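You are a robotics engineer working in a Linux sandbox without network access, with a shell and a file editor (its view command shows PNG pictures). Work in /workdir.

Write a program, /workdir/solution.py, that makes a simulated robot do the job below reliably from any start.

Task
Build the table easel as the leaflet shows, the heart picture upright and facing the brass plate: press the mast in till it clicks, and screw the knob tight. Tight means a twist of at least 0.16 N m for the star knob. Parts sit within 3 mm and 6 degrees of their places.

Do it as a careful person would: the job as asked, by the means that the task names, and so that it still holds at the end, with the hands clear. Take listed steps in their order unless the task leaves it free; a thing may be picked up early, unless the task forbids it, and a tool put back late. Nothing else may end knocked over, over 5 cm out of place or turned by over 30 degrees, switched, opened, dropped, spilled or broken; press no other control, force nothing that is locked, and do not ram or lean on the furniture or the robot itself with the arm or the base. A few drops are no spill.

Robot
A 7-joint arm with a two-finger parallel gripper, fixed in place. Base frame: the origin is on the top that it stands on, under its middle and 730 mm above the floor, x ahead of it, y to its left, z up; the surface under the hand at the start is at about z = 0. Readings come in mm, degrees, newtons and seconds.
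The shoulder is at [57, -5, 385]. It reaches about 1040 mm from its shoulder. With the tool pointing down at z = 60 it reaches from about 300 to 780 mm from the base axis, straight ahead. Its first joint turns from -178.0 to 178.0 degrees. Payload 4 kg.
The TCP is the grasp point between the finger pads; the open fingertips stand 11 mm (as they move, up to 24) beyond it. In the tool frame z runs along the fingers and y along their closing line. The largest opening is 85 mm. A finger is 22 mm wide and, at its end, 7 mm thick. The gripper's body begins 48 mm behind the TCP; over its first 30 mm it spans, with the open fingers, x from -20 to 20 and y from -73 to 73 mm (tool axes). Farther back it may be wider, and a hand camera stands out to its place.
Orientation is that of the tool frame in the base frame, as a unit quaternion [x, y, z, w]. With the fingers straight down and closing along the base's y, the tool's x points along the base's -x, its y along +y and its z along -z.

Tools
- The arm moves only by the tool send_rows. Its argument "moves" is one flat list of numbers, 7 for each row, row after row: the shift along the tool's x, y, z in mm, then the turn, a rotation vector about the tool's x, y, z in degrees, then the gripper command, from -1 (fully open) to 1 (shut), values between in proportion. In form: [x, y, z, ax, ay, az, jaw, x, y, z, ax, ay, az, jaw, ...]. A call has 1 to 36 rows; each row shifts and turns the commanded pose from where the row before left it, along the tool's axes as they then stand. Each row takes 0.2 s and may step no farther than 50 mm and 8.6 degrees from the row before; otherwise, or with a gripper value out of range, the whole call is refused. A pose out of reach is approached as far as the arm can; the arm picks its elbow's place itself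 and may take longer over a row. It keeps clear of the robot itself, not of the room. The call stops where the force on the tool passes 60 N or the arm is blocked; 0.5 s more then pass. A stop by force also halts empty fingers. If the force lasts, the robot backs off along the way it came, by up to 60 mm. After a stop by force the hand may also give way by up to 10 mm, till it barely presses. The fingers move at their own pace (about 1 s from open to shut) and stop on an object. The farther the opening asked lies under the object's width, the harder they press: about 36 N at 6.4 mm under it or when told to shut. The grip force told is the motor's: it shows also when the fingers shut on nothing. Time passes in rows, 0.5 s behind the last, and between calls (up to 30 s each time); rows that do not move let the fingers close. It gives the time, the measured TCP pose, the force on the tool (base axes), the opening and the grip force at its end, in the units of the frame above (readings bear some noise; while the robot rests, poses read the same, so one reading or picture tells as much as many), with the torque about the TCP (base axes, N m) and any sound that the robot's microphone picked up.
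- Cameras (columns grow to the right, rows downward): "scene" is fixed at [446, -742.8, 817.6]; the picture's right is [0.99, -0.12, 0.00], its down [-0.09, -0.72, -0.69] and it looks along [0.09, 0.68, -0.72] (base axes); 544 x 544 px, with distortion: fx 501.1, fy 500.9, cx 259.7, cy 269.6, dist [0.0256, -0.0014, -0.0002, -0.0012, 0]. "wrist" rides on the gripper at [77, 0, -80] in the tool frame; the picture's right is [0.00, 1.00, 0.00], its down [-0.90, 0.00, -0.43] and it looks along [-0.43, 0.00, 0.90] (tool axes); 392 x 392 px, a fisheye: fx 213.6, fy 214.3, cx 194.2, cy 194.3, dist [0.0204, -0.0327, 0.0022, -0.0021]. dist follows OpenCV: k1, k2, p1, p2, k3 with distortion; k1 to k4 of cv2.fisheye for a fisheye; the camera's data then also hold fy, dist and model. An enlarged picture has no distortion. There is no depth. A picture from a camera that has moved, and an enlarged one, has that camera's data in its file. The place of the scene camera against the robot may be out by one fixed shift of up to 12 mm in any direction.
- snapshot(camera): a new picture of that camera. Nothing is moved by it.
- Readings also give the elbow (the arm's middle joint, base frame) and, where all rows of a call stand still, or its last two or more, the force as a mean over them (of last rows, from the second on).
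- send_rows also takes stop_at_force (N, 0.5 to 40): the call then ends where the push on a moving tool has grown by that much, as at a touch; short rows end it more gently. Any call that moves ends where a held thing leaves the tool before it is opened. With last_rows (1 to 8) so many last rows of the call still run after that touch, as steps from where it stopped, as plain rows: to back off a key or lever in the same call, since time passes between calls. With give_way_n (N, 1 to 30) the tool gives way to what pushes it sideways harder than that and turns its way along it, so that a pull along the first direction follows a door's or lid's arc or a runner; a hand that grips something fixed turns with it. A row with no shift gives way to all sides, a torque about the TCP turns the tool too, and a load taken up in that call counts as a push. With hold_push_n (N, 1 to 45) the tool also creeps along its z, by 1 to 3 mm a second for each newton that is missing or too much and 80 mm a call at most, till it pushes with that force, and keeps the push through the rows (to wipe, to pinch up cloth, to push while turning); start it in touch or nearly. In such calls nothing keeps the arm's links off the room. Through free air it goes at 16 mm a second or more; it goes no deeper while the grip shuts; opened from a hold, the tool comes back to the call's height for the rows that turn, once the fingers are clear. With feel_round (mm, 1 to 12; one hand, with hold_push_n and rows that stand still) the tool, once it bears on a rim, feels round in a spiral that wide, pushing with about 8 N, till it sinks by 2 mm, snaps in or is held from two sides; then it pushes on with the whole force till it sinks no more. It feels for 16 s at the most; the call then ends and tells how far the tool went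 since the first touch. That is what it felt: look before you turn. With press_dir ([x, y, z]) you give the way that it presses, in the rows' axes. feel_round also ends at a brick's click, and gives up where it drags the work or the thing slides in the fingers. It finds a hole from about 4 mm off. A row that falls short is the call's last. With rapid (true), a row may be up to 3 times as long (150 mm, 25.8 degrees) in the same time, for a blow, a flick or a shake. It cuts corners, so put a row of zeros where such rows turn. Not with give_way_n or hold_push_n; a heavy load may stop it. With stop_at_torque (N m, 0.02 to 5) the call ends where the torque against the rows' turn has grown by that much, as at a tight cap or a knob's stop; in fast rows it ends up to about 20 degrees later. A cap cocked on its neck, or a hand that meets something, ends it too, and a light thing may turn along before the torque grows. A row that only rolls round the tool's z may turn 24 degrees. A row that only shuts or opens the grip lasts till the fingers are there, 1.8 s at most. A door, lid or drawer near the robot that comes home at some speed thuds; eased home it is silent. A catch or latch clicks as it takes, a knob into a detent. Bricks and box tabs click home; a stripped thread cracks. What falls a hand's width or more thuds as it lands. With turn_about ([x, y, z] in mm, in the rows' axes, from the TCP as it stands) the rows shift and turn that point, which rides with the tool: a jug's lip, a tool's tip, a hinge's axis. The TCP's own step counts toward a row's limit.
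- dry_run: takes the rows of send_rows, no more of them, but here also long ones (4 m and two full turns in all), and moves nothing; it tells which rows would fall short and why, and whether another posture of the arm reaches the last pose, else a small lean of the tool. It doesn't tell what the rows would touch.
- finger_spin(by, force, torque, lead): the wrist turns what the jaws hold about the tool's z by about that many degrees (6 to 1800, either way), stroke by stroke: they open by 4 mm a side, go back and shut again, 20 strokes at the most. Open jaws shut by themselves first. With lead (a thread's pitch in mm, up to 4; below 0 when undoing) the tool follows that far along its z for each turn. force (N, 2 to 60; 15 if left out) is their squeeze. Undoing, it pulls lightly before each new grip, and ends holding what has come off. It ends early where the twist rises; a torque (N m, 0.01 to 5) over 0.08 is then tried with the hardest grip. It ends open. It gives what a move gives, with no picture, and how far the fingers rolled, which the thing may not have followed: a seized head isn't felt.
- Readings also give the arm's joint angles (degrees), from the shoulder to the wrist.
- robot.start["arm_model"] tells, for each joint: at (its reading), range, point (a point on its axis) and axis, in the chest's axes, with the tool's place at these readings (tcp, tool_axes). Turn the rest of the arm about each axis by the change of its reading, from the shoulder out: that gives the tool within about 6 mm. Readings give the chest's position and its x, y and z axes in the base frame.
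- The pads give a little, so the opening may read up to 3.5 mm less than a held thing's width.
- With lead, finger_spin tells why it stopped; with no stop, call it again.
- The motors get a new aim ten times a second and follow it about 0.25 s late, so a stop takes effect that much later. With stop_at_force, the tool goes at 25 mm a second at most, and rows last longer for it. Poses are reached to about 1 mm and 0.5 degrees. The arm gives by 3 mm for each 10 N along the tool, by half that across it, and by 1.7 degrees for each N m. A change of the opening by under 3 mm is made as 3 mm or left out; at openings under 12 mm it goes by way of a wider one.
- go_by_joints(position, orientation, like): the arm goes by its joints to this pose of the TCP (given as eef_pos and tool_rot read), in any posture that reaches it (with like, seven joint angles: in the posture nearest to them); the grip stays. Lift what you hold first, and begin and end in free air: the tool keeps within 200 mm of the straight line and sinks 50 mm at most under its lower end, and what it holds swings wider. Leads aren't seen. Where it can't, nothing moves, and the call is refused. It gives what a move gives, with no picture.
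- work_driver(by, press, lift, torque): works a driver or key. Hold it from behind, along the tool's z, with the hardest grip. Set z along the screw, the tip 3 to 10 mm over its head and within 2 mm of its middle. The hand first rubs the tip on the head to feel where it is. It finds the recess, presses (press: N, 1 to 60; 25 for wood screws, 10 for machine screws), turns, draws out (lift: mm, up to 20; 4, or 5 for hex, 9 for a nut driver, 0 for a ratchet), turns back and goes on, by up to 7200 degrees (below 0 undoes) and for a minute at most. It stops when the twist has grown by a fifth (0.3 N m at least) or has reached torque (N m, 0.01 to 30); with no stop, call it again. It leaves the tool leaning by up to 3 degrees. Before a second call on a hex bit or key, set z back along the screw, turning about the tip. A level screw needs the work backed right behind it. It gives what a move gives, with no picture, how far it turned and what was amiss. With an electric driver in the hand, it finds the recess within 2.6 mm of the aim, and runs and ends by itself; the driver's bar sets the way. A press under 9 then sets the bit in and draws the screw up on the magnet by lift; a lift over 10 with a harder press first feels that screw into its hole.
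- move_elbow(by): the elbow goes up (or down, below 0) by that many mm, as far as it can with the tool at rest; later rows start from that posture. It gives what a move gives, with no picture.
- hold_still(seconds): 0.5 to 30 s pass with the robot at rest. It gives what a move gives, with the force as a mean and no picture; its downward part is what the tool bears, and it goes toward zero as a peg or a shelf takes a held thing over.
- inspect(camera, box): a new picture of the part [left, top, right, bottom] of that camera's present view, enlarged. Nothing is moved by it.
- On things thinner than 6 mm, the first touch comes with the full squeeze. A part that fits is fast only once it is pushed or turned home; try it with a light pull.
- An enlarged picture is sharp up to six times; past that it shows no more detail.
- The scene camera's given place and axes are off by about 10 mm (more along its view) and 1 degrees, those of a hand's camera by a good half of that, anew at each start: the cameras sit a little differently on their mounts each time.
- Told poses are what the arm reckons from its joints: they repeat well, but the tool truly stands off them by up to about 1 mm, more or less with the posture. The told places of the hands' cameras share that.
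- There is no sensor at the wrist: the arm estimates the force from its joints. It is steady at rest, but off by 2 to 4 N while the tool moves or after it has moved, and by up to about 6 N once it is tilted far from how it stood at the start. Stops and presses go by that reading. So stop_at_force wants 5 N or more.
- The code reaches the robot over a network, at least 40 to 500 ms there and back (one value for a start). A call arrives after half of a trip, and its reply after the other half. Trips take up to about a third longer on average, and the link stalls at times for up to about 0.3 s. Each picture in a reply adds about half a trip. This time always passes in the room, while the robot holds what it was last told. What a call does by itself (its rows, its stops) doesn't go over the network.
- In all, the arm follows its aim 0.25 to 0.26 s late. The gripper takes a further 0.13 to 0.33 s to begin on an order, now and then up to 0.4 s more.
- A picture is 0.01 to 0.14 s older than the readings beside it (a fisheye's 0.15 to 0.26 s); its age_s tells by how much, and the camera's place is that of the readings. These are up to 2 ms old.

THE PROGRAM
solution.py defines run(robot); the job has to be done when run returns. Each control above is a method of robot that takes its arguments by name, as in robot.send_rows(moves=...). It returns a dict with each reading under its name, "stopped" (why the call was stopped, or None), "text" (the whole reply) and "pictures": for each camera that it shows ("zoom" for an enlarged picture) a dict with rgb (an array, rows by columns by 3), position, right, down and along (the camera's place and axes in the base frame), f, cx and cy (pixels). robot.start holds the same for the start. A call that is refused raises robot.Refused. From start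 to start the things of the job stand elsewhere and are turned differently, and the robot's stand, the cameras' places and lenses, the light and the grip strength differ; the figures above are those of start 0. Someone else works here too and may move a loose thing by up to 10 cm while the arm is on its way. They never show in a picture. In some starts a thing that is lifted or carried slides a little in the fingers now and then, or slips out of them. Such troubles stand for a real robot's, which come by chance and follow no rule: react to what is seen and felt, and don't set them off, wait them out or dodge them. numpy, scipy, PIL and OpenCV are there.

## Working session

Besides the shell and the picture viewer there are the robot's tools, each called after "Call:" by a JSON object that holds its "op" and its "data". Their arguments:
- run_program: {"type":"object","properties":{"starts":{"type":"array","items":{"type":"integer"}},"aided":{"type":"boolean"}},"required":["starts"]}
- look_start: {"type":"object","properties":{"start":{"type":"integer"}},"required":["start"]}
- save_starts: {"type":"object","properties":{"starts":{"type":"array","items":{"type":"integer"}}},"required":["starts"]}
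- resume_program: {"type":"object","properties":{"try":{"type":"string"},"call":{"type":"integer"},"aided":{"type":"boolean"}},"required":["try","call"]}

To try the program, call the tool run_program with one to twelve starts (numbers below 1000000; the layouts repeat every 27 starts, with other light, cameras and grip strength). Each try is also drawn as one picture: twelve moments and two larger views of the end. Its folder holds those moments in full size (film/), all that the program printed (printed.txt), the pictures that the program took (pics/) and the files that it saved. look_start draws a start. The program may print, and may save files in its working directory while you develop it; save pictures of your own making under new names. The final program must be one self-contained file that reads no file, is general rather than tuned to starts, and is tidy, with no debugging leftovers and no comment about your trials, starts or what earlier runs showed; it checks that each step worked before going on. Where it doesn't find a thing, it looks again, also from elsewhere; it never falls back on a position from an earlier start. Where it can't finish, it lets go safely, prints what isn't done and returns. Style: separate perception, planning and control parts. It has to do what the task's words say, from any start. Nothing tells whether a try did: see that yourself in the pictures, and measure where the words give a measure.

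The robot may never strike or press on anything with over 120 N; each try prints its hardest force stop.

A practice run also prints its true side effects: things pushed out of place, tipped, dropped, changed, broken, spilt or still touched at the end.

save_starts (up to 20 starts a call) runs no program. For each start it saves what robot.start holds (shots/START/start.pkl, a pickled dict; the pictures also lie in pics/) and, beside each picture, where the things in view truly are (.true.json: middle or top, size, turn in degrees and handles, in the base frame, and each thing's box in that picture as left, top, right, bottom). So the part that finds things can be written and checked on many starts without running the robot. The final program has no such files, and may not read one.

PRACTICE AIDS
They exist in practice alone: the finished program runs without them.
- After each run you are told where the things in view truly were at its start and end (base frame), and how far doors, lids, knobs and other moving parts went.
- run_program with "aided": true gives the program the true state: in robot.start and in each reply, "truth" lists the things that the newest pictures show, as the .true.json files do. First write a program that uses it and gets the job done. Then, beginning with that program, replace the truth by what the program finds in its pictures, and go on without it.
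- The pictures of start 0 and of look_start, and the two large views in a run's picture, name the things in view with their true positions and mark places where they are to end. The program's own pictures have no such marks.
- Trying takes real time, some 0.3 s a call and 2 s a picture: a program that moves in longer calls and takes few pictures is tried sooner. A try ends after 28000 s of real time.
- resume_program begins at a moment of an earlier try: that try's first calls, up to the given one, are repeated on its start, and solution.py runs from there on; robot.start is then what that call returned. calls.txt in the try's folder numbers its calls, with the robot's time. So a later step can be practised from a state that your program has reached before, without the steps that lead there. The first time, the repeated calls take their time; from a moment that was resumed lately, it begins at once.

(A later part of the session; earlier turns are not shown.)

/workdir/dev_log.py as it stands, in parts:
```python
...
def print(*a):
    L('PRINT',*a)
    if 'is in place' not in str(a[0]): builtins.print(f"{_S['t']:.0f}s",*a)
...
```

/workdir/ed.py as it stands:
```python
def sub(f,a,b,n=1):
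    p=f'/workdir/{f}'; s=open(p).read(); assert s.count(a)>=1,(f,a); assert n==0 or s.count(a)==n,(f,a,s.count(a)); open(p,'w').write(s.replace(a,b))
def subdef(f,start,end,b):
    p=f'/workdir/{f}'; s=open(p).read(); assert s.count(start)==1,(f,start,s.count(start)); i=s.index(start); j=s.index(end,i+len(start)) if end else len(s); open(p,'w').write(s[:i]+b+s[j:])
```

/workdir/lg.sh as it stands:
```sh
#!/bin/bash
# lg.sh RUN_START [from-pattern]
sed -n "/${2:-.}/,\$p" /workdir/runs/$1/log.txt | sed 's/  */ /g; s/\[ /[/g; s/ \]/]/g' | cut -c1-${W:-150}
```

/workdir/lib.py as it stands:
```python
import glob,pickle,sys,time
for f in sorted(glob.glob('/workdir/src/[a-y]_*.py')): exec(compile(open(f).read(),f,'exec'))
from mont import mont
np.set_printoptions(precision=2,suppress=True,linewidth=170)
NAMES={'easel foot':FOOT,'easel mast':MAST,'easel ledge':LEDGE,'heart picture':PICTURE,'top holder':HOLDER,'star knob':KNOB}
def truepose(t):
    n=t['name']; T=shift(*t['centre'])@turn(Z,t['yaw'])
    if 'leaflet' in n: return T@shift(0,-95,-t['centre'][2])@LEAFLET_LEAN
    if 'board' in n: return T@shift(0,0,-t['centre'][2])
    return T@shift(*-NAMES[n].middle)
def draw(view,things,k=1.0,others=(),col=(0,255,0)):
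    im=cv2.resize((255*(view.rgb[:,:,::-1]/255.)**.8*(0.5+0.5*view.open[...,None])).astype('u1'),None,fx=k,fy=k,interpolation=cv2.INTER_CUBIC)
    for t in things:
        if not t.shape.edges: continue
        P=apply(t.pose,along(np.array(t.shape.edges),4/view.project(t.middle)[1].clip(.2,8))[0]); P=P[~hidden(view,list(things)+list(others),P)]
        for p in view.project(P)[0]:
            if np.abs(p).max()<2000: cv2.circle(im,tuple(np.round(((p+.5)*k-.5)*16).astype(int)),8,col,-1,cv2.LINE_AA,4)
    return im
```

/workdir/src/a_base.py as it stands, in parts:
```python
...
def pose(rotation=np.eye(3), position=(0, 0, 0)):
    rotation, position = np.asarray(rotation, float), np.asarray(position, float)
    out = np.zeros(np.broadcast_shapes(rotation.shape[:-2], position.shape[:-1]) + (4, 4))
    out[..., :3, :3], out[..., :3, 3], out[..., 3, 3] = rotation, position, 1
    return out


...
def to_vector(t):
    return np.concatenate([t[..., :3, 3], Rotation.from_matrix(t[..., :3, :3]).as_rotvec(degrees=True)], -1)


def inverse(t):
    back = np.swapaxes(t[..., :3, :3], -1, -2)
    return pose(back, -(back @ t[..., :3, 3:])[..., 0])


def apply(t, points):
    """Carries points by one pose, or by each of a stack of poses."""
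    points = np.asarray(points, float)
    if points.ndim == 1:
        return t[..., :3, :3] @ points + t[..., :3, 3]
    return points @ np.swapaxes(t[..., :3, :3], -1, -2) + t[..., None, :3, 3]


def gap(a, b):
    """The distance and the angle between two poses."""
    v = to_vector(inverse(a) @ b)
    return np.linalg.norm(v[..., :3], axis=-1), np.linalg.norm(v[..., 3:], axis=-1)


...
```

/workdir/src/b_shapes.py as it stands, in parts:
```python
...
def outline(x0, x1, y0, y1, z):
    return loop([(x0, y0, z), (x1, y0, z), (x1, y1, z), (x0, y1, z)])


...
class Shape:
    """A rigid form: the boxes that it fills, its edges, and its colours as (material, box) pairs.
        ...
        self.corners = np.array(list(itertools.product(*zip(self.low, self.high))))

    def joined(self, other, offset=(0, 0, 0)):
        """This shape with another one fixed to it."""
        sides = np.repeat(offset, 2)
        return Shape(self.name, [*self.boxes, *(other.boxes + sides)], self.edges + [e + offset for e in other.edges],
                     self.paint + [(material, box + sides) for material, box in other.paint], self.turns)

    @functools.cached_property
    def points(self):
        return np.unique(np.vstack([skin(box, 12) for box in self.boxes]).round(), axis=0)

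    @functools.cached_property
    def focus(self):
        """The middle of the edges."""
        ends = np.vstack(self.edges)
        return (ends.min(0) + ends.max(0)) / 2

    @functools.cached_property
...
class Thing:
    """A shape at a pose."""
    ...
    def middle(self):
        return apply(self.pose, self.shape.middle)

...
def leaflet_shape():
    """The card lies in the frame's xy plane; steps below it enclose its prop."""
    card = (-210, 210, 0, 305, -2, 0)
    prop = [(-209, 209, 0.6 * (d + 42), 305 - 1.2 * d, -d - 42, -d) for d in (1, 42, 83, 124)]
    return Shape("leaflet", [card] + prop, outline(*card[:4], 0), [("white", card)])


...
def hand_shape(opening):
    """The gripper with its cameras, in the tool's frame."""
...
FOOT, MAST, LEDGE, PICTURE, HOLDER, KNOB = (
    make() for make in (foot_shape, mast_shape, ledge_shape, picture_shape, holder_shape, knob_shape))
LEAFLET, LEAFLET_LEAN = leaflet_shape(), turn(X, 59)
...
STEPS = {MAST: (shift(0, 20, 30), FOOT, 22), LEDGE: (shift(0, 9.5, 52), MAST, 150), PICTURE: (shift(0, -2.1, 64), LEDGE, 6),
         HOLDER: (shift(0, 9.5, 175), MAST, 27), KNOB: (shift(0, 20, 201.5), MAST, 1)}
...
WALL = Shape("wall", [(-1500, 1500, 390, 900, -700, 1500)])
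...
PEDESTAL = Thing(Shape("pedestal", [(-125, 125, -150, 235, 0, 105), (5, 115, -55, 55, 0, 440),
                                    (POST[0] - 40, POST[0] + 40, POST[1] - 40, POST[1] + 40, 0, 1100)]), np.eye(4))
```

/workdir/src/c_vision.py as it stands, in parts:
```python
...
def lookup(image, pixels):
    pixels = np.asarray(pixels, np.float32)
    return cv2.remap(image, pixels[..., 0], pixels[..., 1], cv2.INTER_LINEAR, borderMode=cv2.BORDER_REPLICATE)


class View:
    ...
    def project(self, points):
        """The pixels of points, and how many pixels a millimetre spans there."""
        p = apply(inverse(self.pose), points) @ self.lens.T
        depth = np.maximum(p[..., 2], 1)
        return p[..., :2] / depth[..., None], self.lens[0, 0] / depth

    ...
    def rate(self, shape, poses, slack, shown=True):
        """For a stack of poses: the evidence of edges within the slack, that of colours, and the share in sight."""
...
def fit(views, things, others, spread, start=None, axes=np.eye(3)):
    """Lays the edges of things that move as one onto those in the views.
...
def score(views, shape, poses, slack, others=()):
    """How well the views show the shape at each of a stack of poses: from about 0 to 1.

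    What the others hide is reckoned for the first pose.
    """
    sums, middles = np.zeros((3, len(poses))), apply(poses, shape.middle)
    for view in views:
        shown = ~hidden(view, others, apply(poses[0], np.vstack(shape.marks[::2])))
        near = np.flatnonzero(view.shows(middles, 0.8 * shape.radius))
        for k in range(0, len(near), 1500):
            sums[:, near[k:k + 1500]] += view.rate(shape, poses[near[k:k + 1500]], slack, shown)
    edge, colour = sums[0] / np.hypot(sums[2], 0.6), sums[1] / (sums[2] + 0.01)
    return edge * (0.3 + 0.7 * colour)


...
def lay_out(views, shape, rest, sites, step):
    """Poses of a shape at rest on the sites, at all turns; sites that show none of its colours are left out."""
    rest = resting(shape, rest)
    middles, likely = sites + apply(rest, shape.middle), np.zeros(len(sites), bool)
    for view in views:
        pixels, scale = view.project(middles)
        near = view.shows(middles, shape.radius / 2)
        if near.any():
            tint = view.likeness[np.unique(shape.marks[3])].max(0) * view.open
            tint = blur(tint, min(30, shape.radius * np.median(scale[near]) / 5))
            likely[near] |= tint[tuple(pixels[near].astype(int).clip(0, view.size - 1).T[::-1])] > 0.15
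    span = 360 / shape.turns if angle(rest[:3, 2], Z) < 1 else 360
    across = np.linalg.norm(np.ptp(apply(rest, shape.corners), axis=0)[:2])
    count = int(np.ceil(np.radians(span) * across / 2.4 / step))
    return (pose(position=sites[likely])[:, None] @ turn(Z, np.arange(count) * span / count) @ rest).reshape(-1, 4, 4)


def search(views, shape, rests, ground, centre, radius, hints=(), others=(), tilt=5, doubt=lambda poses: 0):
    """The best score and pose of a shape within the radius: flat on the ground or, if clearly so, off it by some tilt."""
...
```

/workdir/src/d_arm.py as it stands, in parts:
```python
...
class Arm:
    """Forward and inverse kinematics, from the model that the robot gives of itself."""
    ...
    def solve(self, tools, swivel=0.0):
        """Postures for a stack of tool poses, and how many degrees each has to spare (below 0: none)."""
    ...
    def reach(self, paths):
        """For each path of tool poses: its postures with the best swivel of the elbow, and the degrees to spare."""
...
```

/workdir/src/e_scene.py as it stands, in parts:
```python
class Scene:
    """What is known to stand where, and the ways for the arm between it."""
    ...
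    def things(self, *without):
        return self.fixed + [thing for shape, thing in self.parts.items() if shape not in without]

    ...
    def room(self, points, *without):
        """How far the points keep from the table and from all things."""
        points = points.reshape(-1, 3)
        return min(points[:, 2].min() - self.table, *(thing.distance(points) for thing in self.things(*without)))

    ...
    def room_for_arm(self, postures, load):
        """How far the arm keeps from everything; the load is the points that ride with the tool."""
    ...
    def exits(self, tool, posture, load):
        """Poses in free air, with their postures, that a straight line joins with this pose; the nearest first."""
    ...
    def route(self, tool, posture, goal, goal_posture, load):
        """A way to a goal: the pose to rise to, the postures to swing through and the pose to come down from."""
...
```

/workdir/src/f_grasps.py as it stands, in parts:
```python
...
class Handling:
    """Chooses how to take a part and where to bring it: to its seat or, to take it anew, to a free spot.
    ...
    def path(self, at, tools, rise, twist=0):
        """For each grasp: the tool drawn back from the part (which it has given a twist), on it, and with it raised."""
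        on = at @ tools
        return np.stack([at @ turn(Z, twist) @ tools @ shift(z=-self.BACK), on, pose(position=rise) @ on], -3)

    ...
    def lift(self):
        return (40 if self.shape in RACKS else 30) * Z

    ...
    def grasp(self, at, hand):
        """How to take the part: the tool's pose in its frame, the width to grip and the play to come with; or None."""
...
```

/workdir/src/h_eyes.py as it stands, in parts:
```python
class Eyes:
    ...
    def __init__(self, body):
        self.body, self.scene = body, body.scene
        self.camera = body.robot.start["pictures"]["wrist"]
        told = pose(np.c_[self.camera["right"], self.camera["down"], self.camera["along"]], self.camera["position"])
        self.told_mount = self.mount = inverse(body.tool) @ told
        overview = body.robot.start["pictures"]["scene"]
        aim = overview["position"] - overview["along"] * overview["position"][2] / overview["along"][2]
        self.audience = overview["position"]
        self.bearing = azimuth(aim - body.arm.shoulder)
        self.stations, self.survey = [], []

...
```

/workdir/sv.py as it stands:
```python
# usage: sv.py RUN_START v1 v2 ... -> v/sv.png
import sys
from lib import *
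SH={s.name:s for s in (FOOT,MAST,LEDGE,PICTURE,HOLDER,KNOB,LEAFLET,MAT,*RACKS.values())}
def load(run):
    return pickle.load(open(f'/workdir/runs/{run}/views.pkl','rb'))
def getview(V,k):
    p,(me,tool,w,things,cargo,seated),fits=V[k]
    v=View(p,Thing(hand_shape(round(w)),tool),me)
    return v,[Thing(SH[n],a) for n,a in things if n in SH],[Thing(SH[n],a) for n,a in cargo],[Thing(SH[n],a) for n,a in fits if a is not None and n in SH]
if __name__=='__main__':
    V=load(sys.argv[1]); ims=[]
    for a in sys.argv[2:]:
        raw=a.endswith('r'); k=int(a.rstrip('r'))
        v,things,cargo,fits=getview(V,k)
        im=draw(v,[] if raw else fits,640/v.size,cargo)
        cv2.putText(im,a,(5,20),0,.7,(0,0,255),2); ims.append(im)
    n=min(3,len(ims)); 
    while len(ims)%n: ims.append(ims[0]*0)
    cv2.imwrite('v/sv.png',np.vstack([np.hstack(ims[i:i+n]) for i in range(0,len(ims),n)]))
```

Call:
{"op": "run_program", "data": {"starts": [0,13,22,9,26,4], "aided": true}}

```text
start 0: the program ran to its end; ended at 540 s after 160 calls; force stops 0; side effects: none; picture: runs/017_start0/film.png
truly, at the start (base frame, mm): easel foot middle [472.0, -79.0, 26.0], turned -122.0 degrees; easel ledge middle [200.0, -223.0, 18.0], turned -166.0 degrees; heart picture middle [749.0, 106.0, 68.0], turned 40.0 degrees; top holder middle [624.0, 92.0, 18.0], turned 37.0 degrees; easel mast middle [333.0, -258.0, 95.0], turned 55.0 degrees; star knob middle [296.0, -329.0, 20.0], turned 1.0 degrees; easel leaflet middle [360.0, 219.0, 133.0], turned 45.0 degrees; picture board middle [712.0, 180.0, 15.0], turned 40.0 degrees
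truly, at the end (base frame, mm): easel foot middle [472.0, -79.0, 26.0], turned -122.0 degrees; easel ledge middle [480.0, -84.0, 61.0], turned -121.0 degrees; heart picture middle [470.0, -79.0, 123.0], turned -121.0 degrees; top holder middle [480.0, -84.0, 184.0], turned -122.0 degrees; easel mast middle [489.0, -90.0, 116.0], turned 58.0 degrees; star knob middle [489.0, -90.0, 204.0], turned 1.0 degrees; easel leaflet middle [360.0, 219.0, 133.0], turned 45.0 degrees; mast board middle [254.0, -240.0, 17.0], turned 55.0 degrees

start 13: the program ran to its end; ended at 760 s after 281 calls; force stops 0; side effects: none; picture: runs/017_start13/film.png
truly, at the start (base frame, mm): easel foot middle [628.0, 83.0, 26.0], turned -176.0 degrees; easel ledge middle [412.0, -61.0, 18.0], turned -27.0 degrees; heart picture middle [869.0, 210.0, 68.0], turned 46.0 degrees; top holder middle [721.0, 237.0, 18.0], turned -21.0 degrees; easel mast middle [485.0, -164.0, 95.0], turned 54.0 degrees; star knob middle [370.0, -133.0, 20.0], turned -180.0 degrees; mast board middle [406.0, -145.0, 17.0], turned 54.0 degrees
truly, at the end (base frame, mm): easel foot middle [628.0, 83.0, 26.0], turned -176.0 degrees; easel ledge middle [629.0, 73.0, 61.0], turned -176.0 degrees; heart picture middle [629.0, 85.0, 123.0], turned -176.0 degrees; top holder middle [629.0, 73.0, 184.0], turned -176.0 degrees; easel mast middle [629.0, 63.0, 116.0], turned 4.0 degrees; star knob middle [629.0, 63.0, 204.0], turned -174.0 degrees; easel leaflet middle [398.0, 239.0, 133.0], turned 47.0 degrees; picture board middle [825.0, 280.0, 15.0], turned 46.0 degrees; mast board middle [406.0, -145.0, 17.0], turned 54.0 degrees
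117s The mast: it ended +22 mm from the height of its place.
213s The ledge: it ended +144 mm from the height of its place.
388s The picture: it didn't come away as it should.

start 22: the program ran to its end; ended at 303 s after 116 calls; force stops 0; side effects: none; picture: runs/017_start22/film.png
truly, at the start (base frame, mm): easel foot middle [505.0, -79.0, 26.0], turned 174.0 degrees; easel ledge middle [864.0, -291.0, 16.0], turned 54.0 degrees; heart picture middle [350.0, 179.0, 68.0], turned 105.0 degrees; top holder middle [286.0, 131.0, 18.0], turned 3.0 degrees; easel mast middle [725.0, -200.0, 95.0], turned 137.0 degrees; star knob middle [610.0, -208.0, 20.0], turned -166.0 degrees; easel leaflet middle [369.0, -313.0, 133.0], turned 135.0 degrees; mast board middle [695.0, -275.0, 17.0], turned 137.0 degrees
truly, at the end (base frame, mm): easel foot middle [505.0, -79.0, 26.0], turned 174.0 degrees; easel ledge middle [505.0, -89.0, 61.0], turned 174.0 degrees; heart picture middle [350.0, 179.0, 68.0], turned 105.0 degrees; top holder middle [286.0, 131.0, 18.0], turned 3.0 degrees; easel mast middle [503.0, -99.0, 116.0], turned 174.0 degrees; star knob middle [609.0, -208.0, 20.0], turned -166.0 degrees; easel leaflet middle [369.0, -313.0, 133.0], turned 135.0 degrees; picture board middle [268.0, 177.0, 15.0], turned 105.0 degrees; mast board middle [695.0, -275.0, 17.0], turned 137.0 degrees
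144s The ledge: the fingers didn't shut on it.
282s The picture: there is no free way.
282s The picture: there is no free way.
282s The picture: there is no free way.
282s The picture: there is no free way.
282s The picture: there is no free way.
282s The picture: there is no free way.
282s The picture: there is no free way.
282s The picture: there is no free way.
282s Giving up: the picture could not be fitted. Not fitted: picture, top holder, star knob.

start 9: the program ran to its end; ended at 662 s after 212 calls; force stops 0; side effects: none; picture: runs/017_start9/film.png
truly, at the start (base frame, mm): easel foot middle [452.0, 42.0, 26.0], turned 8.0 degrees; easel ledge middle [205.0, -65.0, 18.0], turned -134.0 degrees; heart picture middle [707.0, 196.0, 68.0], turned 56.0 degrees; top holder middle [593.0, 133.0, 16.0], turned 81.0 degrees; easel mast middle [314.0, -225.0, 95.0], turned 39.0 degrees; star knob middle [378.0, -88.0, 11.0], turned -159.0 degrees; mast board middle [244.0, -185.0, 17.0], turned 39.0 degrees
truly, at the end (base frame, mm): easel foot middle [452.0, 42.0, 26.0], turned 8.0 degrees; easel ledge middle [450.0, 51.0, 61.0], turned 7.0 degrees; heart picture middle [452.0, 40.0, 123.0], turned 7.0 degrees; top holder middle [450.0, 51.0, 184.0], turned 7.0 degrees; star knob middle [449.0, 62.0, 204.0], turned -168.0 degrees; easel leaflet middle [312.0, 296.0, 133.0], turned 43.0 degrees; picture board middle [651.0, 257.0, 15.0], turned 56.0 degrees; mast board middle [244.0, -185.0, 17.0], turned 39.0 degrees
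198s The ledge: it slipped out of the fingers.
355s The top holder: it slipped out of the fingers.

start 26: the program ran to its end; ended at 18 s after 13 calls; force stops 0; side effects: none; picture: runs/017_start26/film.png
truly, at the start (base frame, mm): easel foot middle [610.0, 25.0, 26.0], turned 98.0 degrees; easel ledge middle [377.0, -181.0, 18.0], turned 133.0 degrees; heart picture middle [793.0, 178.0, 68.0], turned 39.0 degrees; top holder middle [708.0, 265.0, 18.0], turned -125.0 degrees; easel mast middle [441.0, -152.0, 95.0], turned 52.0 degrees; star knob middle [336.0, 1.0, 20.0], turned 172.0 degrees; easel leaflet middle [468.0, 352.0, 133.0], turned 36.0 degrees; mast board middle [363.0, -129.0, 17.0], turned 52.0 degrees; picture board middle [758.0, 253.0, 15.0], turned 39.0 degrees
truly, at the end (base frame, mm): easel foot middle [610.0, 25.0, 26.0], turned 98.0 degrees; easel ledge middle [377.0, -181.0, 18.0], turned 133.0 degrees; heart picture middle [793.0, 178.0, 68.0], turned 39.0 degrees; top holder middle [708.0, 265.0, 18.0], turned -125.0 degrees; easel mast middle [441.0, -152.0, 95.0], turned 52.0 degrees; star knob middle [336.0, 1.0, 20.0], turned 172.0 degrees
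16s Giving up: there is no place to look from. Not fitted: mast, ledge, picture, top holder, star knob.

start 4: the program ran to its end; ended at 532 s after 182 calls; force stops 0; side effects: none; picture: runs/017_start4/film.png
truly, at the start (base frame, mm): easel foot middle [499.0, -12.0, 26.0], turned -161.0 degrees; easel ledge middle [190.0, -245.0, 18.0], turned -109.0 degrees; heart picture middle [717.0, 112.0, 68.0], turned 35.0 degrees; top holder middle [711.0, 202.0, 18.0], turned 9.0 degrees; easel mast middle [329.0, -226.0, 95.0], turned 61.0 degrees; star knob middle [193.0, -96.0, 20.0], turned 15.0 degrees; easel leaflet middle [324.0, 287.0, 133.0], turned 28.0 degrees; picture board middle [688.0, 189.0, 15.0], turned 35.0 degrees
truly, at the end (base frame, mm): easel foot middle [499.0, -12.0, 26.0], turned -161.0 degrees; easel ledge middle [502.0, -21.0, 61.0], turned -162.0 degrees; heart picture middle [499.0, -10.0, 123.0], turned -162.0 degrees; top holder middle [502.0, -21.0, 184.0], turned -162.0 degrees; easel mast middle [505.0, -31.0, 116.0], turned 18.0 degrees; star knob middle [505.0, -31.0, 204.0], turned 21.0 degrees; picture board middle [688.0, 189.0, 15.0], turned 35.0 degrees; easel leaflet middle [324.0, 287.0, 133.0], turned 28.0 degrees; mast board middle [249.0, -216.0, 17.0], turned 61.0 degrees
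170s The ledge: it ended +140 mm from the height of its place.
```

```bash
cd /workdir && export OMP_NUM_THREADS=1 OPENBLAS_NUM_THREADS=1; ./lg.sh 017_start26 | head; W=140 ./lg.sh 017_start22 "ledge is in" | head -8; W=250 ./lg.sh 017_start0 "holder is in"; cat > t5.py <<'E'
from sv import *
V=load(sys.argv[1]); ims=[]
at=[a for n,a in V[7][2] if n=='leaflet'][0]; print(to_vector(at@inverse(LEAFLET_LEAN)))
t=[t for n,t in V[7][1][5][1].items() if 'leaf' in n][0]; T=truepose(t)
vs=[getview(V,k)[0] for k in range(8)]
for v in vs:
    ims.append(draw(v,[Thing(LEAFLET,at)],320/v.size))
    print(v.rate(LEAFLET,np.array([at,T]),3).T.ravel())
print(score(vs,LEAFLET,np.array([at,T]),.5),score(vs,LEAFLET,np.array([at,T]),5))
T2=fit(vs,[Thing(LEAFLET,T)],[],(10,10,1,1,1,3))[0];print(to_vector(inverse(T)@T2),score(vs,LEAFLET,T2[None],.5))
cv2.imwrite('v/sv.png',np.vstack([np.hstack(ims[:4]),np.hstack(ims[4:])]))
E
python3 t5.py 017_start26
```

```text
 9 swing [448. -0. 506.] [-5. 3. -5. 86. 1. 81. -0.] dq 5.0 
 15 swing [358. 249. 506.] [40. 2. 0. 86. 0. 81. 0.] dq 0.0 
 16 leaflet [[468.0, 352.0, 133.0, 36.0]] 45.09917729267358
 16 search leaflet n=8 v7 0.46 [601.5 -87.7 89.] 5s
 16 search foot n=8 v7 0.44 [622.7 24.2 26.] err [12.7 -0.8 0.] yaw 0.4 tilt 0.0/0 5s
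 16 PRINT Giving up: there is no place to look from. Not fitted: mast, ledge, picture, top holder, star knob.
 282 PRINT The ledge is in place.
 282 GRASP picture [39. 0. 83.5] lean 0 w16 +32
 282 PRINT The picture: there is no free way.
 282 GRASP picture [39. 0. 83.5] lean 0 w16 +32
 282 PRINT The picture: there is no free way.
 282 GRASP picture [39. 0. 83.5] lean 0 w16 +32
 282 PRINT The picture: there is no free way.
 282 GRASP picture [39. 0. 83.5] lean 0 w16 +32
 295 PRINT The top holder is in place.
 295 GRASP star knob [0. 0. 14.] lean 0 w32 +32
 302 swing [296. -328. 122.] [-72. 42. -25. 114. 33. 32. 85.] dq 0.0 
 305 search star knob n=1 v37 0.59 [295.8 -327.9 20.3] err [-0.2 1.1 0.3] yaw 1.0 tilt 0.0/0 1s
 305 GRASP star knob [0. 0. 14.] lean 0 w32 +32
 315 grip 32.0 36.0 [0.3, -0.2, 1.0] 
 318 in hand v38 [0. -0.1 0.2 -0. 2. 0.9] 0.49 err [0. 0.1 1.1] yaw -0.9 tilt 2.0/0
 318 DEST [488.1 -89.7 201.9] True
 323 swing [489. -89. 304.] [-11. 24. -0. 96. 3. 61. 69.] dq 0.0 
 326 in hand v39 [0.2 0. -0.2 -0.1 0.8 -0.3] 0.43 err [0.3 1.1 0.8] yaw -0.1 tilt 0.8/2
 326 easel v40 0.40 err [-0.8 0.1 -0.2] yaw 0.7 tilt 0.1/0 mast [-0. -0.1 -0. -0. -0. -0.1] ledge [0.1 0. 0. 0. 0. -0.1] picture [0.2 -0.2 0. -0.1 0.2 0.1] top holder [-0.3 0.2 -0.1 -0.1 -0. 0.3]
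 326 DEST [488.7 -89.3 201.3] True
 331 line 13 6.0 off [0.2 0.3 9.] 0.4 F [-1. 0.7 0.1] STOP 
 338 easel v41 0.34 err [-0.6 -0.2 -0.3] yaw 0.6 tilt 0.1/0 mast [-0.1 -0. -0. -0. -0. 0.] ledge [-0.1 0.1 -0. 0. 0. 0.1] picture [0.2 0.1 0. 0.2 0.3 0.] top holder [-0.2 -0.1 -0. -0. 0. 0.2]
 338 sits v42 True [-0.1 0.1 0.2 -0.9 -0.8 10.5] 0.50 err [0.1 0.6 -0.1] yaw 0.1 tilt 1.3/0
 338 PRINT The star knob is in place.
 414 spin [488.8, -88.9, 227.8] None | fingers rolled: 900.0
 477 spin [489.9, -90.1, 225.1] None | fingers rolled: 770.0
 532 spin [488.8, -89.6, 224.3] the twist at the wrist rose to the torque asked for | fingers rolled: 425.0
 536 easel v43 0.31 err [0. 0.1 0.3] yaw 0.7 tilt 0.1/0 mast [-0.1 0.1 0. 0. 0. -0.] ledge [-0.1 0.1 -0. 0. -0. 0.] picture [0.3 0.1 -0.1 0.1 0.1 0.] top holder [-0.4 0. 0. -0. 0. -1.]
 536 sits v44 True [0. 0.1 -0.2 -0.6 0.1 3.2] 0.47 err [0.2 0.7 0.6] yaw 0.9 tilt 0.6/0
[ 707.57 -193.41    1.08   -0.02   -0.01   45.1 ]
[0.   0.   0.   0.03 0.25 0.4 ]
[0.51 0.29 0.58 0.   0.   0.  ]
[0.33 0.14 0.37 0.02 0.11 0.16]
[0.48 0.27 0.55 0.   0.   0.  ]
[ 0.    0.    0.   -0.05  0.13  0.29]
[0.   0.   0.   0.1  0.21 0.34]
[0.   0.   0.   0.04 0.21 0.34]
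[0.   0.   0.   0.12 0.3  0.35]
[0.46 0.07] [0.52 0.26]
[ 3.02 -1.31  1.53  0.43 -0.96  1.46] [0.29]
```

View /workdir/v/sv.png

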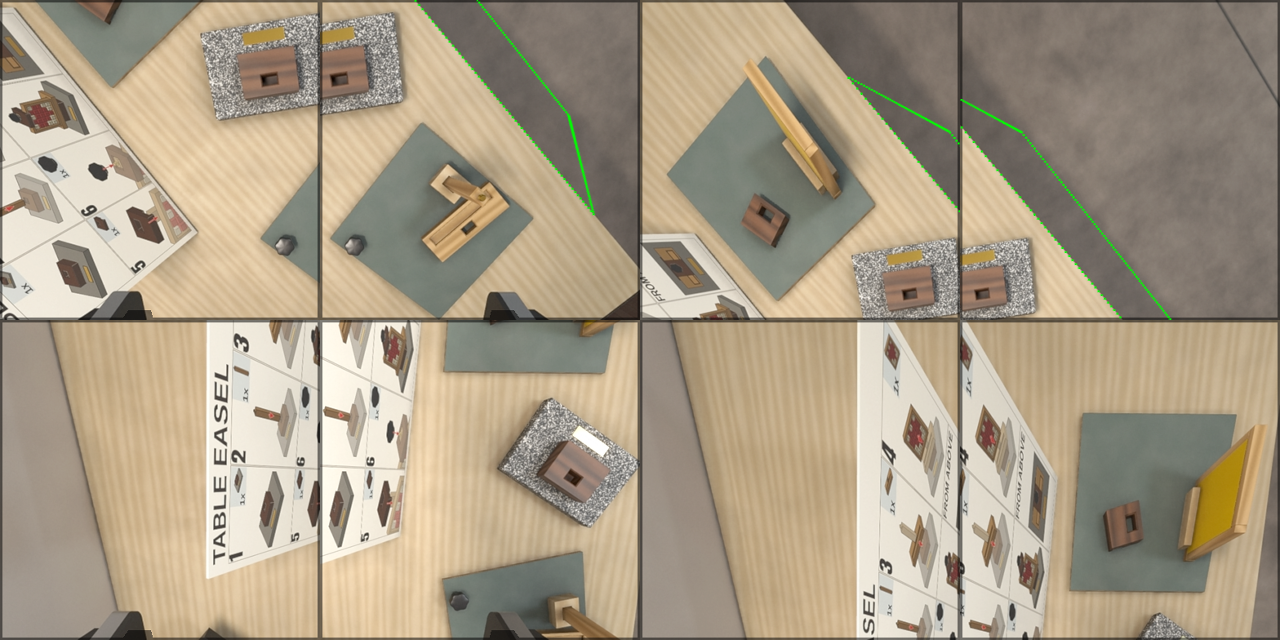

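```bash
cd /workdir && export OMP_NUM_THREADS=1 OPENBLAS_NUM_THREADS=1; cat > t6.py <<'E'
from sv import *
V=load('016_start9'); vs=[getview(V,k)[0] for k in range(8)]
t=[t for n,t in V[7][1][5][1].items() if 'leaf' in n][0]; T=fit(vs,[Thing(LEAFLET,truepose(t))],[],(10,10,1,1,1,3))[0]
g=np.stack(np.meshgrid(np.arange(-220,220,.5),np.arange(315,-10,-.5),0.),-1)[:,:,0]
im=np.zeros(g.shape,np.float32)
for k in (0,1,6,5,4):
    v=vs[k]; p=v.project(apply(T,g.reshape(-1,3)))[0].reshape(*g.shape[:2],2); m=(p>3).all(2)&(p<v.size-3).all(2); im[m]=lookup(v.rgb,p)[m]
im=im[:,:,::-1].astype('u1').copy()
for x in range(-200,201,50): cv2.putText(im,f'|{x}',(2*(x+220)-3,12),0,.4,(255,0,0))
for y in range(0,301,50): cv2.putText(im,f'_{y}',(0,2*(315-y)),0,.4,(255,0,0))
cv2.imwrite('v/sv.png',im)
E
python3 t6.py
```

```text
(no output)
```

View /workdir/v/sv.png

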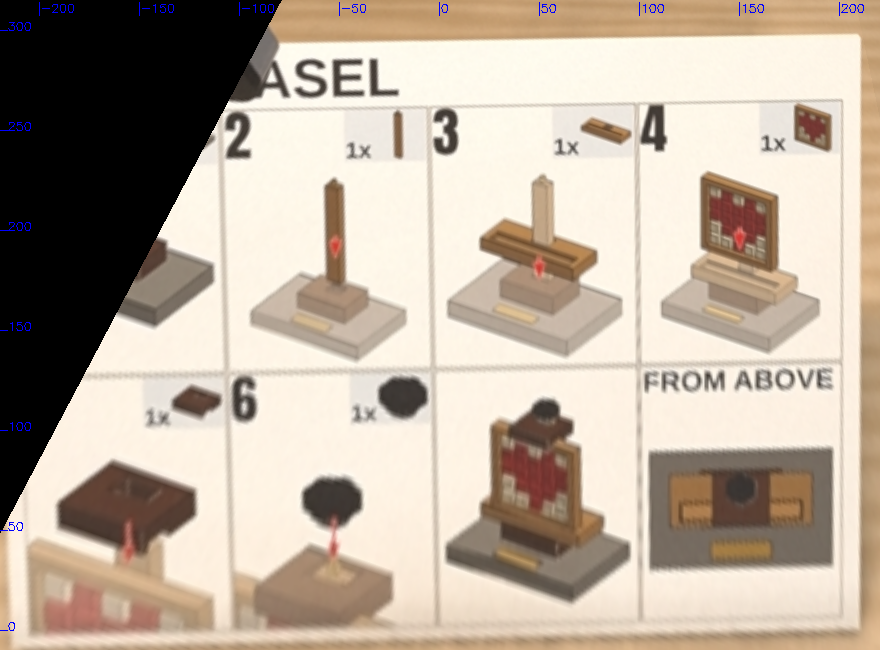

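```bash
cd /workdir && export OMP_NUM_THREADS=1 OPENBLAS_NUM_THREADS=1; cat > e2.py <<'E'
from ed import *
subdef('src/b_shapes.py','''    return Shape("leaflet"''','''

@functools''','''    edges = outline(*card[:4], 0) + [np.array([(x, 8, 0), (x, 268, 0)]) for x in (-101, 0, 101)]
    edges += [np.array([(-202, y, 0), (202, y, 0)]) for y in (137, 268)]
    paper = [(0, 200, 272, 298), (-180, -150, 215, 260), (-85, -65, 185, 260), (105, 195, 95, 115), (-75, 90, 110, 128)]
    paint = [("white", (*patch, -0.2, 0)) for patch in paper] + [("print", (112, 190, 38, 86, -0.2, 0))]
    return Shape("leaflet", [card] + prop, edges, paint)
''')
sub('src/b_shapes.py','''    "felt":''','''    "print": ((-0.08, 0.60), (-0.08, 0.80), (-3.0, -0.5)),
    "felt":''')
sub('src/c_vision.py','return edge * (0.3 + 0.7 * colour)','return edge * np.minimum(0.3 + 0.7 * colour, 2 * colour)')
E
python3 e2.py; cat > t5.py <<'E'
from sv import *
import re
for run in sys.argv[1:]:
    run=run.replace('runs/',''); V=load(run)
    t=[t for w in V if isinstance(w[1][5],tuple) for n,t in w[1][5][1].items() if 'leaf' in n]
    vs=[getview(V,k)[0] for k in range(8)]; c=pickle.load(open(f'shots/{run.split("start")[1]}/start.pkl','rb'))['pictures']['scene']['position']
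    d=lambda poses: apply(inverse(poses), c)[:, 2] < 0
    m,at=search(vs,LEAFLET,[LEAFLET_LEAN],lambda s:0,(0,0,0),1050,tilt=.7,doubt=d)
    m2,_=search(vs,LEAFLET,[LEAFLET_LEAN],lambda s:0,(0,0,0),1050,tilt=.7,doubt=lambda p:d(p)+1.0*(gap(at,p)[0]<150))
    T=truepose(t[0]) if t else at; print(run,round(m,2),round(m2,2),to_vector(inverse(T)@at))
E
python3 t5.py runs/017_* runs/016_start{7,15}
```

```text
017_start0 0.44 0.2 [-2.38  3.07  1.68  1.35  0.08  0.28]
017_start13 0.41 0.23 [ 1.19 -0.68  3.45  0.04 -0.04 -0.02]
017_start22 0.39 0.21 [-6.25  8.83  0.61  1.05  0.43 -0.17]
017_start26 0.37 0.24 [12.63 -1.14  4.05 -0.04  0.37  0.07]
017_start4 0.47 0.17 [-3.48 -2.49  4.16  0.16  0.63  0.36]
017_start9 0.4 0.2 [-1.13 -1.43  4.07  0.24  0.63  0.16]
016_start7 0.41 0.16 [-2.13  3.44  6.85  1.26 -0.79  0.36]
016_start15 0.39 0.23 [ 0.59 -4.18  5.65 -0.36 -1.42  0.62]
```

```bash
cd /workdir; export OMP_NUM_THREADS=1 OPENBLAS_NUM_THREADS=1; cat >> sv.py <<'E'
def getscene(run,k):
    V=load(run); p,(me,tool,w,things,cargo,seated),fits=V[k]; S=dict(SH,wall=WALL,pedestal=PEDESTAL.shape)
    sc=Scene(Arm(pickle.load(open(f'/workdir/shots/{int(run.split("start")[1])%27}/start.pkl','rb')))); sc.fixed=[]
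    for n,a in things:
        if S[n] in STEPS or S[n] is FOOT: sc.parts[S[n]]=Thing(S[n],a)
        else: sc.fixed.append(Thing(S[n],a))
    sc.seated=[S[n] for n in seated[0]]; sc.table=sc.parts[FOOT].pose[2,3]
    return sc,tool,w,[Thing(S[n],a) for n,a in cargo]
E
W=140 ./lg.sh 017_start22 "mast is in" | head -42 | tail -28; cat > t6.py <<'E'
from sv import *
sc,tool,w,c=getscene('017_start22',-1); sc.seated.append(LEDGE)
h=Handling(sc,PICTURE); at=sc.parts[PICTURE].pose; g=h.grasp(at,tool); path=h.path(at,g[0],h.lift())
q=sc.arm.reach(tool[None,None]); qg=sc.arm.reach(path[None]); print(q,qg)
load_=hand_shape(round(w)).points
for T,Q in ((tool,q[0][0,0]),(path[0],qg[0][0,0])):
    print([(r,p[:3,3].round()) for r,p,_ in sc.exits(T,Q,load_)], sc.room(apply(T,load_)), sc.room_for_arm(Q[None],load_))
print([(t.shape.name,t.middle.round()) for t in sc.things()])
E
python3 t6.py
```

```text
 148 search ledge n=1 v21 0.45 [872.3 -288.8 16.8] err [0.3 0.2 0.8] yaw 0.3 tilt 10.5/11 1s
 148 GRASP ledge [-0. 0. 14.] lean 58 w52.8 +24
 157 grip 54.4 38.1 [0.5, -2.0, 1.9] 
 160 in hand v22 [0.1 0.2 1.2 0. 0.7 -0.] 0.37 err [-0.2 -0.3 1.] yaw -0.9 tilt 2.4/5
 160 DEST [525. 75. 0.3] False
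 184 swing [720. 85. 196.] [0. 58. -3. 52. -10. 68. -22.] dq 1.0 
 194 swing [525. 88. 164.] [37. 66. 0. 74. 44. 88. -149.] dq 0.0 
 196 in hand v23 [-2.2 -0.2 4.5 -0. -0.9 0.] 0.43 err [0.1 -0.6 1.7] yaw -0.0 tilt 0.8/1
 196 DEST [525. 75. 0.3] False
 208 swing [518. 88. 57.] [63. 75. 26. 98. 46. 45. -154.] dq 2.0 
 209 in hand v24 [-0.2 0.1 0.4 0. 0.2 -0.] 0.43 err [0.2 -1. 0.6] yaw -0.1 tilt 0.1/0
 209 DEST [525. 75. 0.3] False
 220 line 15 6.0 off [-0.7 -0.2 8.7] 0.6 F [-1.4 -1.2 0.] STOP 
 223 GRASP ledge [50. 0. 12.] lean 14 w52.8 +32
 231 line 110 off [-0.2 -1.9 1.1] 0.8 F [-1.1 -0.9 -1.7] 
 237 swing [561. 11. 108.] [-6. 52. 1. 86. -15. 52. -43.] dq 1.0 
 240 search ledge n=1 v25 0.49 [523.8 74.3 9.2] err [-0.2 -0.7 0.2] yaw -0.0 tilt 0.0/0 1s
 240 GRASP ledge [50. 0. 12.] lean 15 w52.8 +32
 254 grip 53.2 37.6 [1.7, -0.7, 1.3] 
 257 in hand v26 [-0.2 0.1 -0.2 0. -0.2 0.] 0.41 err [-0. -0.8 0.5] yaw 0.6 tilt 0.1/0
 257 DEST [503.9 -87. 52.6] True
 266 swing [451. -86. 358.] [25. 6. 45. 113. -12. 49. -159.] dq 5.0 
 268 in hand v27 [0.1 -0. 0.1 0. 0. -0.] 0.48 err [-1. 0.5 -0.3] yaw 0.6 tilt 1.2/1
 268 easel v28 0.42 err [-0. 0.3 -0.6] yaw 0.1 tilt 0.0/0 mast [0. -0. 0. 0. -0. 0.]
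 268 DEST [504. -88.1 51.4] True
 278 line 162 6.0 off [0.2 -0.4 8.7] 0.2 F [0.1 -0.6 2.2] STOP 
 282 easel v29 0.33 err [0.4 0.6 -0.6] yaw 0.1 tilt 0.0/0 mast [0. 0.1 0. 0. -0. -0.1]
 282 sits v30 True [0.2 0.3 0.3 -0.5 0.1 -0.] 0.45 err [-0.9 0.8 -0.2] yaw 0.1 tilt 0.6/0
(array([[[-50.13,  39.64, -50.  , 132.41,  85.74,  27.66, 104.8 ]]]), array([12.59])) (array([[[ 56.38,  26.28,  25.  , 122.01, -18.93,  35.31,  87.56],
        [ 55.67,  39.42,  25.  , 125.36, -42.24,  23.57, 109.52],
        [ 55.91,  32.97,  25.  , 124.23, -29.02,  28.36,  97.09]]]), array([15.57]))
[(0, array([429., -81., 158.])), (50, array([429., -81., 208.])), (50, array([447., -85., 208.])), (50, array([416., -79., 206.])), (110, array([429., -81., 268.])), (110, array([468., -89., 268.])), (110, array([400., -78., 264.])), (180, array([494., -95., 338.])), (260, array([ 523., -101.,  418.]))] 50.0 50.0
[(0, array([339., 216., 194.])), (50, array([339., 216., 244.])), (50, array([357., 231., 244.])), (50, array([339., 216., 244.])), (110, array([339., 216., 304.])), (110, array([380., 248., 304.])), (110, array([339., 216., 304.])), (180, array([339., 216., 374.])), (180, array([405., 268., 374.])), (180, array([339., 216., 374.])), (260, array([339., 216., 454.])), (260, array([435., 291., 454.])), (260, array([339., 216., 454.]))] 50.0 50.0
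[('pedestal', array([  0.,  42., 550.])), ('leaflet', array([ 336., -367.,   83.])), ('wall', array([ -12., -719.,  395.])), ('rails', array([349., 179.,  19.])), ('mat', array([267., 177.,   5.])), ('stand', array([ 725., -198.,   21.])), ('mat', array([ 695., -273.,    5.])), ('foot', array([505., -78.,  25.])), ('picture', array([349., 179.,  68.])), ('top holder', array([281., 130.,  19.])), ('star knob', array([ 610., -208.,   21.])), ('mast', array([503., -98., 115.])), ('ledge', array([504., -88.,  60.]))]
```

```bash
cd /workdir && export OMP_NUM_THREADS=1 OPENBLAS_NUM_THREADS=1; cat >> t6.py <<'E'
for sw in (20,30,45,55):
    q,sp=sc.arm.solve(tool[None],sw); print(q,sp,[(r,p[:3,3].round()) for r,p,_ in sc.exits(tool,q[0],load_)], sc.route(tool,q[0],path[0],qg[0][0,0],load_) is not None)
E
python3 t6.py | tail -4;  W=135 ./lg.sh 017_start13 "GRASP mast" | awk '/ledge is in/{exit} {print}' | grep -v "swing\|DEST\|GRASP"
```

```text
[[  0.78  28.95  20.   134.31 -76.93  12.5  -95.29]] [4.5] [(0, array([429., -81., 158.])), (50, array([429., -81., 208.])), (50, array([447., -85., 208.])), (50, array([416., -79., 206.])), (110, array([429., -81., 268.])), (110, array([468., -89., 268.])), (110, array([400., -78., 264.])), (180, array([429., -81., 338.])), (180, array([494., -95., 338.])), (180, array([381., -76., 332.])), (260, array([429., -81., 418.])), (260, array([ 523., -101.,  418.]))] True
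[[  8.14  30.33  30.   134.57 -80.84  17.7  -91.5 ]] [9.7] [(0, array([429., -81., 158.])), (50, array([429., -81., 208.])), (50, array([447., -85., 208.])), (50, array([416., -79., 206.])), (110, array([429., -81., 268.])), (110, array([468., -89., 268.])), (110, array([400., -78., 264.])), (180, array([429., -81., 338.])), (180, array([494., -95., 338.])), (180, array([381., -76., 332.])), (260, array([429., -81., 418.])), (260, array([ 523., -101.,  418.]))] True
[[ 18.51  34.04  45.   134.91 -83.92  26.71 -88.56]] [10.09] [(0, array([429., -81., 158.])), (50, array([429., -81., 208.])), (50, array([447., -85., 208.])), (50, array([416., -79., 206.])), (110, array([429., -81., 268.])), (110, array([468., -89., 268.])), (110, array([400., -78., 264.])), (180, array([429., -81., 338.])), (180, array([494., -95., 338.])), (180, array([381., -76., 332.])), (260, array([429., -81., 418.])), (260, array([ 523., -101.,  418.]))] True
[[ 24.73  37.93  55.   135.1  -85.17  33.96 -87.41]] [9.9] [(0, array([429., -81., 158.])), (50, array([429., -81., 208.])), (50, array([447., -85., 208.])), (50, array([416., -79., 206.])), (110, array([429., -81., 268.])), (110, array([468., -89., 268.])), (110, array([400., -78., 264.])), (180, array([429., -81., 338.])), (180, array([494., -95., 338.])), (260, array([ 523., -101.,  418.]))] True
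 78 search mast n=1 v12 0.47 [484.4 -164.1 95.2] err [-0.6 -0.1 0.2] yaw 0.2 tilt 0.2/0 1s
 87 grip 14.1 22.6 [-1.3, -0.9, -1.2] 
 90 in hand v13 [0.1 0.4 -0.2 0. 0. -0.] 0.44 err [-0. -0. 0.3] yaw 0.1 tilt 0.5/0
 98 in hand v14 [3.9 -0.5 0.2 -0. 1.8 0.] 0.40 err [-3.9 0.1 1.4] yaw -0.1 tilt 1.7/0
 98 easel v15 0.34 err [-0.8 0.5 0.3] yaw -0.1 tilt 0.0/0
 102 line 34 6.0 off [0.6 -0.1 30.6] 0.2 F [-1.3 0.4 0.6] STOP 
 103 in hand v16 [0.2 0.6 1. 0. 1.3 -0.] 0.39 err [-3.9 1.2 -0.2] yaw -0.1 tilt 1.2/1
 105 line 31 6.0 off [0.3 -0.3 29.2] 0.3 F [-1.9 0.7 0.2] STOP 
 106 in hand v17 [-3.8 -0.1 -0. 0. -2.5 -0.] 0.45 err [-0.9 1.5 0.7] yaw -0.1 tilt 2.2/2
 109 line 31 7.5 off [-0.1 0.3 29.7] 0.3 F [-2.3 0.5 1.3] STOP 
 110 in hand v18 [0.2 0. -0.1 -0. 0.2 0.] 0.47 err [-0.9 1.1 0.2] yaw -0.1 tilt 0.3/0
 113 line 32 9.0 off [0. -0.1 29.4] 0.4 F [-1.1 -1.1 1.2] STOP 
 114 in hand v19 [0.5 0. -0.3 -0. 0.5 0.] 0.47 err [-0.9 0.4 0.1] yaw -0.1 tilt 0.8/1
 117 PRINT The mast: it ended +22 mm from the height of its place.
 119 in hand v20 [-0.1 -0. 0.1 -0. 0. -0.] 0.46 err [-0.6 1. 0.5] yaw -0.1 tilt 0.3/0
 119 easel v21 0.35 err [-0.9 0.5 0.1] yaw -0.1 tilt 0.1/0
 123 line 33 6.0 off [0.3 -0.2 9.5] 0.3 F [-3.1 -1.9 0.1] STOP 
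 125 line 10 22.0 off [2.5 -0.5 9.2] 0.4 F [-3.9 -1.1 12.5] 
 128 line 19 14.0 off [2.5 0.2 12.] 0.6 F [-6.6 -2.2 19.4] snap
 133 easel v22 0.31 err [-0.6 0.6 0.1] yaw -0.1 tilt 0.1/0
 133 sits v23 True [-3.1 0.2 -0.1 0.1 1.3 -0.2] 0.45 err [1.1 0.8 0.] yaw -0.3 tilt 1.2/0
 133 PRINT The mast is in place.
 155 search ledge n=1 v24 0.57 [412.3 -61. 18.5] err [0.3 -0. 0.5] yaw 0.1 tilt 0.0/0 1s
 168 grip 52.8 22.4 [-2.4, -0.3, 1.7] 
 171 in hand v25 [-0.2 0.3 -0.1 0. 0. 0.] 0.49 err [0.3 -0.4 0.7] yaw 0.1 tilt 0.2/0
 188 in hand v26 [-0. 0.1 0. -0. -0. 0.] 0.54 err [-0.3 1. 0.7] yaw 0.4 tilt 1.1/1
 188 easel v27 0.41 err [-0.1 1.1 -0.4] yaw -0.1 tilt 0.0/0 mast [0. 0. 0. 0. -0. -0.1]
 193 line 162 6.0 off [0. 0.5 146.8] 0.3 F [-1.1 0.8 -1.7] STOP 
 194 in hand v28 [-0.7 -0. -3.3 0. -3.6 -0.] 0.52 err [-0.5 1.2 0.3] yaw -0.1 tilt 3.6/3
 197 line 152 6.0 off [0.2 -0.1 147.1] 0.1 F [-0.6 1.6 0.6] STOP 
 198 in hand v29 [0.1 -0. -0.2 -0. -0.1 0.] 0.53 err [-0. 0.9 0.9] yaw -0.1 tilt 0.2/0
 200 line 149 6.0 off [0.3 0.1 146.9] 0.1 F [-0.5 0.8 -1.6] STOP 
 202 in hand v30 [-0.3 0. -1.2 0. -1.4 -0.] 0.53 err [0.1 1. 0.1] yaw -0.1 tilt 1.3/1
 204 line 150 7.5 off [-0.4 -0.2 145.9] 0.3 F [-2.9 0.9 -0.2] STOP 
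 206 in hand v31 [0. -0. -2.2 -0. -2. -0.] 0.50 err [-0.2 1.6 0.7] yaw -0.1 tilt 2.2/2
 208 line 151 9.0 off [-0.2 0.2 146.4] 0.5 F [-0.2 0.6 0.] STOP 
 209 in hand v32 [0.2 0.1 -5.4 0. -5.9 -0.] 0.44 err [-0.1 0.9 0.4] yaw 0.1 tilt 5.6/5
 213 PRINT The ledge: it ended +144 mm from the height of its place.
 256 in hand v33 [-0.1 0. 0.1 -0. 0. 0.] 0.47 err [0.8 1. 0.5] yaw 0.3 tilt 0.5/0
 278 line 15 6.0 off [0.5 -0.4 8.2] 0.2 F [-1.8 1.5 1.] STOP 
 299 search ledge n=1 v34 0.53 [599.7 -75.2 9.3] err [0.7 0.8 0.3] yaw -0.2 tilt 0.1/0 1s
 323 grip 52.8 22.9 [-1.8, 2.4, 1.2] 
 326 in hand v35 [0. 0.5 -0.2 0. -0. 0.] 0.56 err [0.4 1.6 0.6] yaw -0.4 tilt 0.2/0
 344 in hand v36 [-0.1 0. 0.1 -0. 0.1 -0.] 0.52 err [-0.7 0.8 0.5] yaw -0.4 tilt 0.2/0
 344 easel v37 0.39 err [-0.4 0.8 -0.5] yaw -0.1 tilt 0.0/0 mast [0. -0. 0. -0. -0. -0.]
 354 line 162 6.0 off [0.4 -0.5 8.6] 0.3 F [-2.2 0.2 0.1] STOP 
 359 easel v38 0.28 err [-0.1 1.1 0.] yaw -0.1 tilt 0.0/0 mast [0. 0. 0. 0. 0. 0.]
 359 sits v39 True [-0.1 0.3 0.4 -0.1 0.4 0.2] 0.48 err [-0.3 1.3 0.4] yaw 0.1 tilt 0.4/0
```

```bash
cd /workdir && export OMP_NUM_THREADS=1 OPENBLAS_NUM_THREADS=1; python3 sv.py 017_start13 13r 14 23 27 29r 31r;  W=135 ./lg.sh 017_start4 "mast is in" | awk '/ledge is in/{exit} {print}' | grep -v "swing\|DEST\|GRASP"
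```

```text
 112 PRINT The mast is in place.
 124 search ledge n=1 v18 0.56 [190.7 -244.8 18.5] err [0.7 0.2 0.5] yaw -0.3 tilt 0.1/0 1s
 135 grip 53.2 26.7 [-2.4, -0.3, 0.1] 
 138 in hand v19 [-0.2 0. 0.2 -0. -0.1 -0.] 0.54 err [0.3 -0.2 0.2] yaw -0.4 tilt 0.2/0
 149 in hand v20 [1.2 -0.2 5.4 0. 5.5 0.1] 0.39 err [0.4 -0. 0.9] yaw -0.0 tilt 6.5/7
 149 easel v21 0.40 err [0.3 -0.1 -0.1] yaw -0.6 tilt 0.1/0 mast [0. -0. -0. 0. -0. -0.]
 154 line 162 6.0 off [0.7 0.3 146.5] 0.3 F [-2. -2. -1.7] STOP 
 155 in hand v22 [0.3 0. -0.3 0. -0. 0.] 0.48 err [-0.2 -0.2 0.5] yaw -0.4 tilt 0.2/0
 158 line 149 6.0 off [0.4 -0.7 146.2] 0.3 F [-1.8 -2.6 -0.2] STOP 
 159 in hand v23 [-0.4 -0. 0. -0. -0.4 -0.] 0.47 err [1. -0.1 -0.2] yaw 0.2 tilt 0.5/0
 162 line 149 7.5 off [0.8 -0.6 145.8] 0.4 F [-0.5 -1.8 -2.4] STOP 
 163 in hand v24 [-0.2 -0. -1.4 0. -1.2 0.] 0.47 err [0.2 -0.3 0.8] yaw -0.4 tilt 1.2/1
 166 line 150 9.0 off [-0.2 0.3 145.6] 0.3 F [-1.7 -1.4 -1.2] STOP 
 167 in hand v25 [-0.7 -0. -1.8 0. -2. 0.] 0.47 err [0.4 0.1 0.1] yaw 0.0 tilt 2.1/2
 170 PRINT The ledge: it ended +140 mm from the height of its place.
 173 in hand v26 [0.2 -0. -0.2 -0. 0. 0.] 0.46 err [0.2 0.2 0.3] yaw -0.5 tilt 0.1/0
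 173 easel v27 0.40 err [0.8 0.5 -0.4] yaw -0.6 tilt 0.1/0 mast [0. -0. 0. -0. -0. 0.1]
 183 line 162 6.0 off [-0.8 -0.7 9.] 0.2 F [-0.9 -1.6 1.3] STOP 
 187 easel v28 0.23 err [0.5 -0. -0.2] yaw -0.5 tilt 0.1/0 mast [-0. 0.1 0. 0. 0. -0.1]
 187 sits v29 True [-0.1 -0. 0.3 0.2 0.2 -0.1] 0.48 err [0.5 -0. 0.1] yaw 0.3 tilt 0.3/0
```

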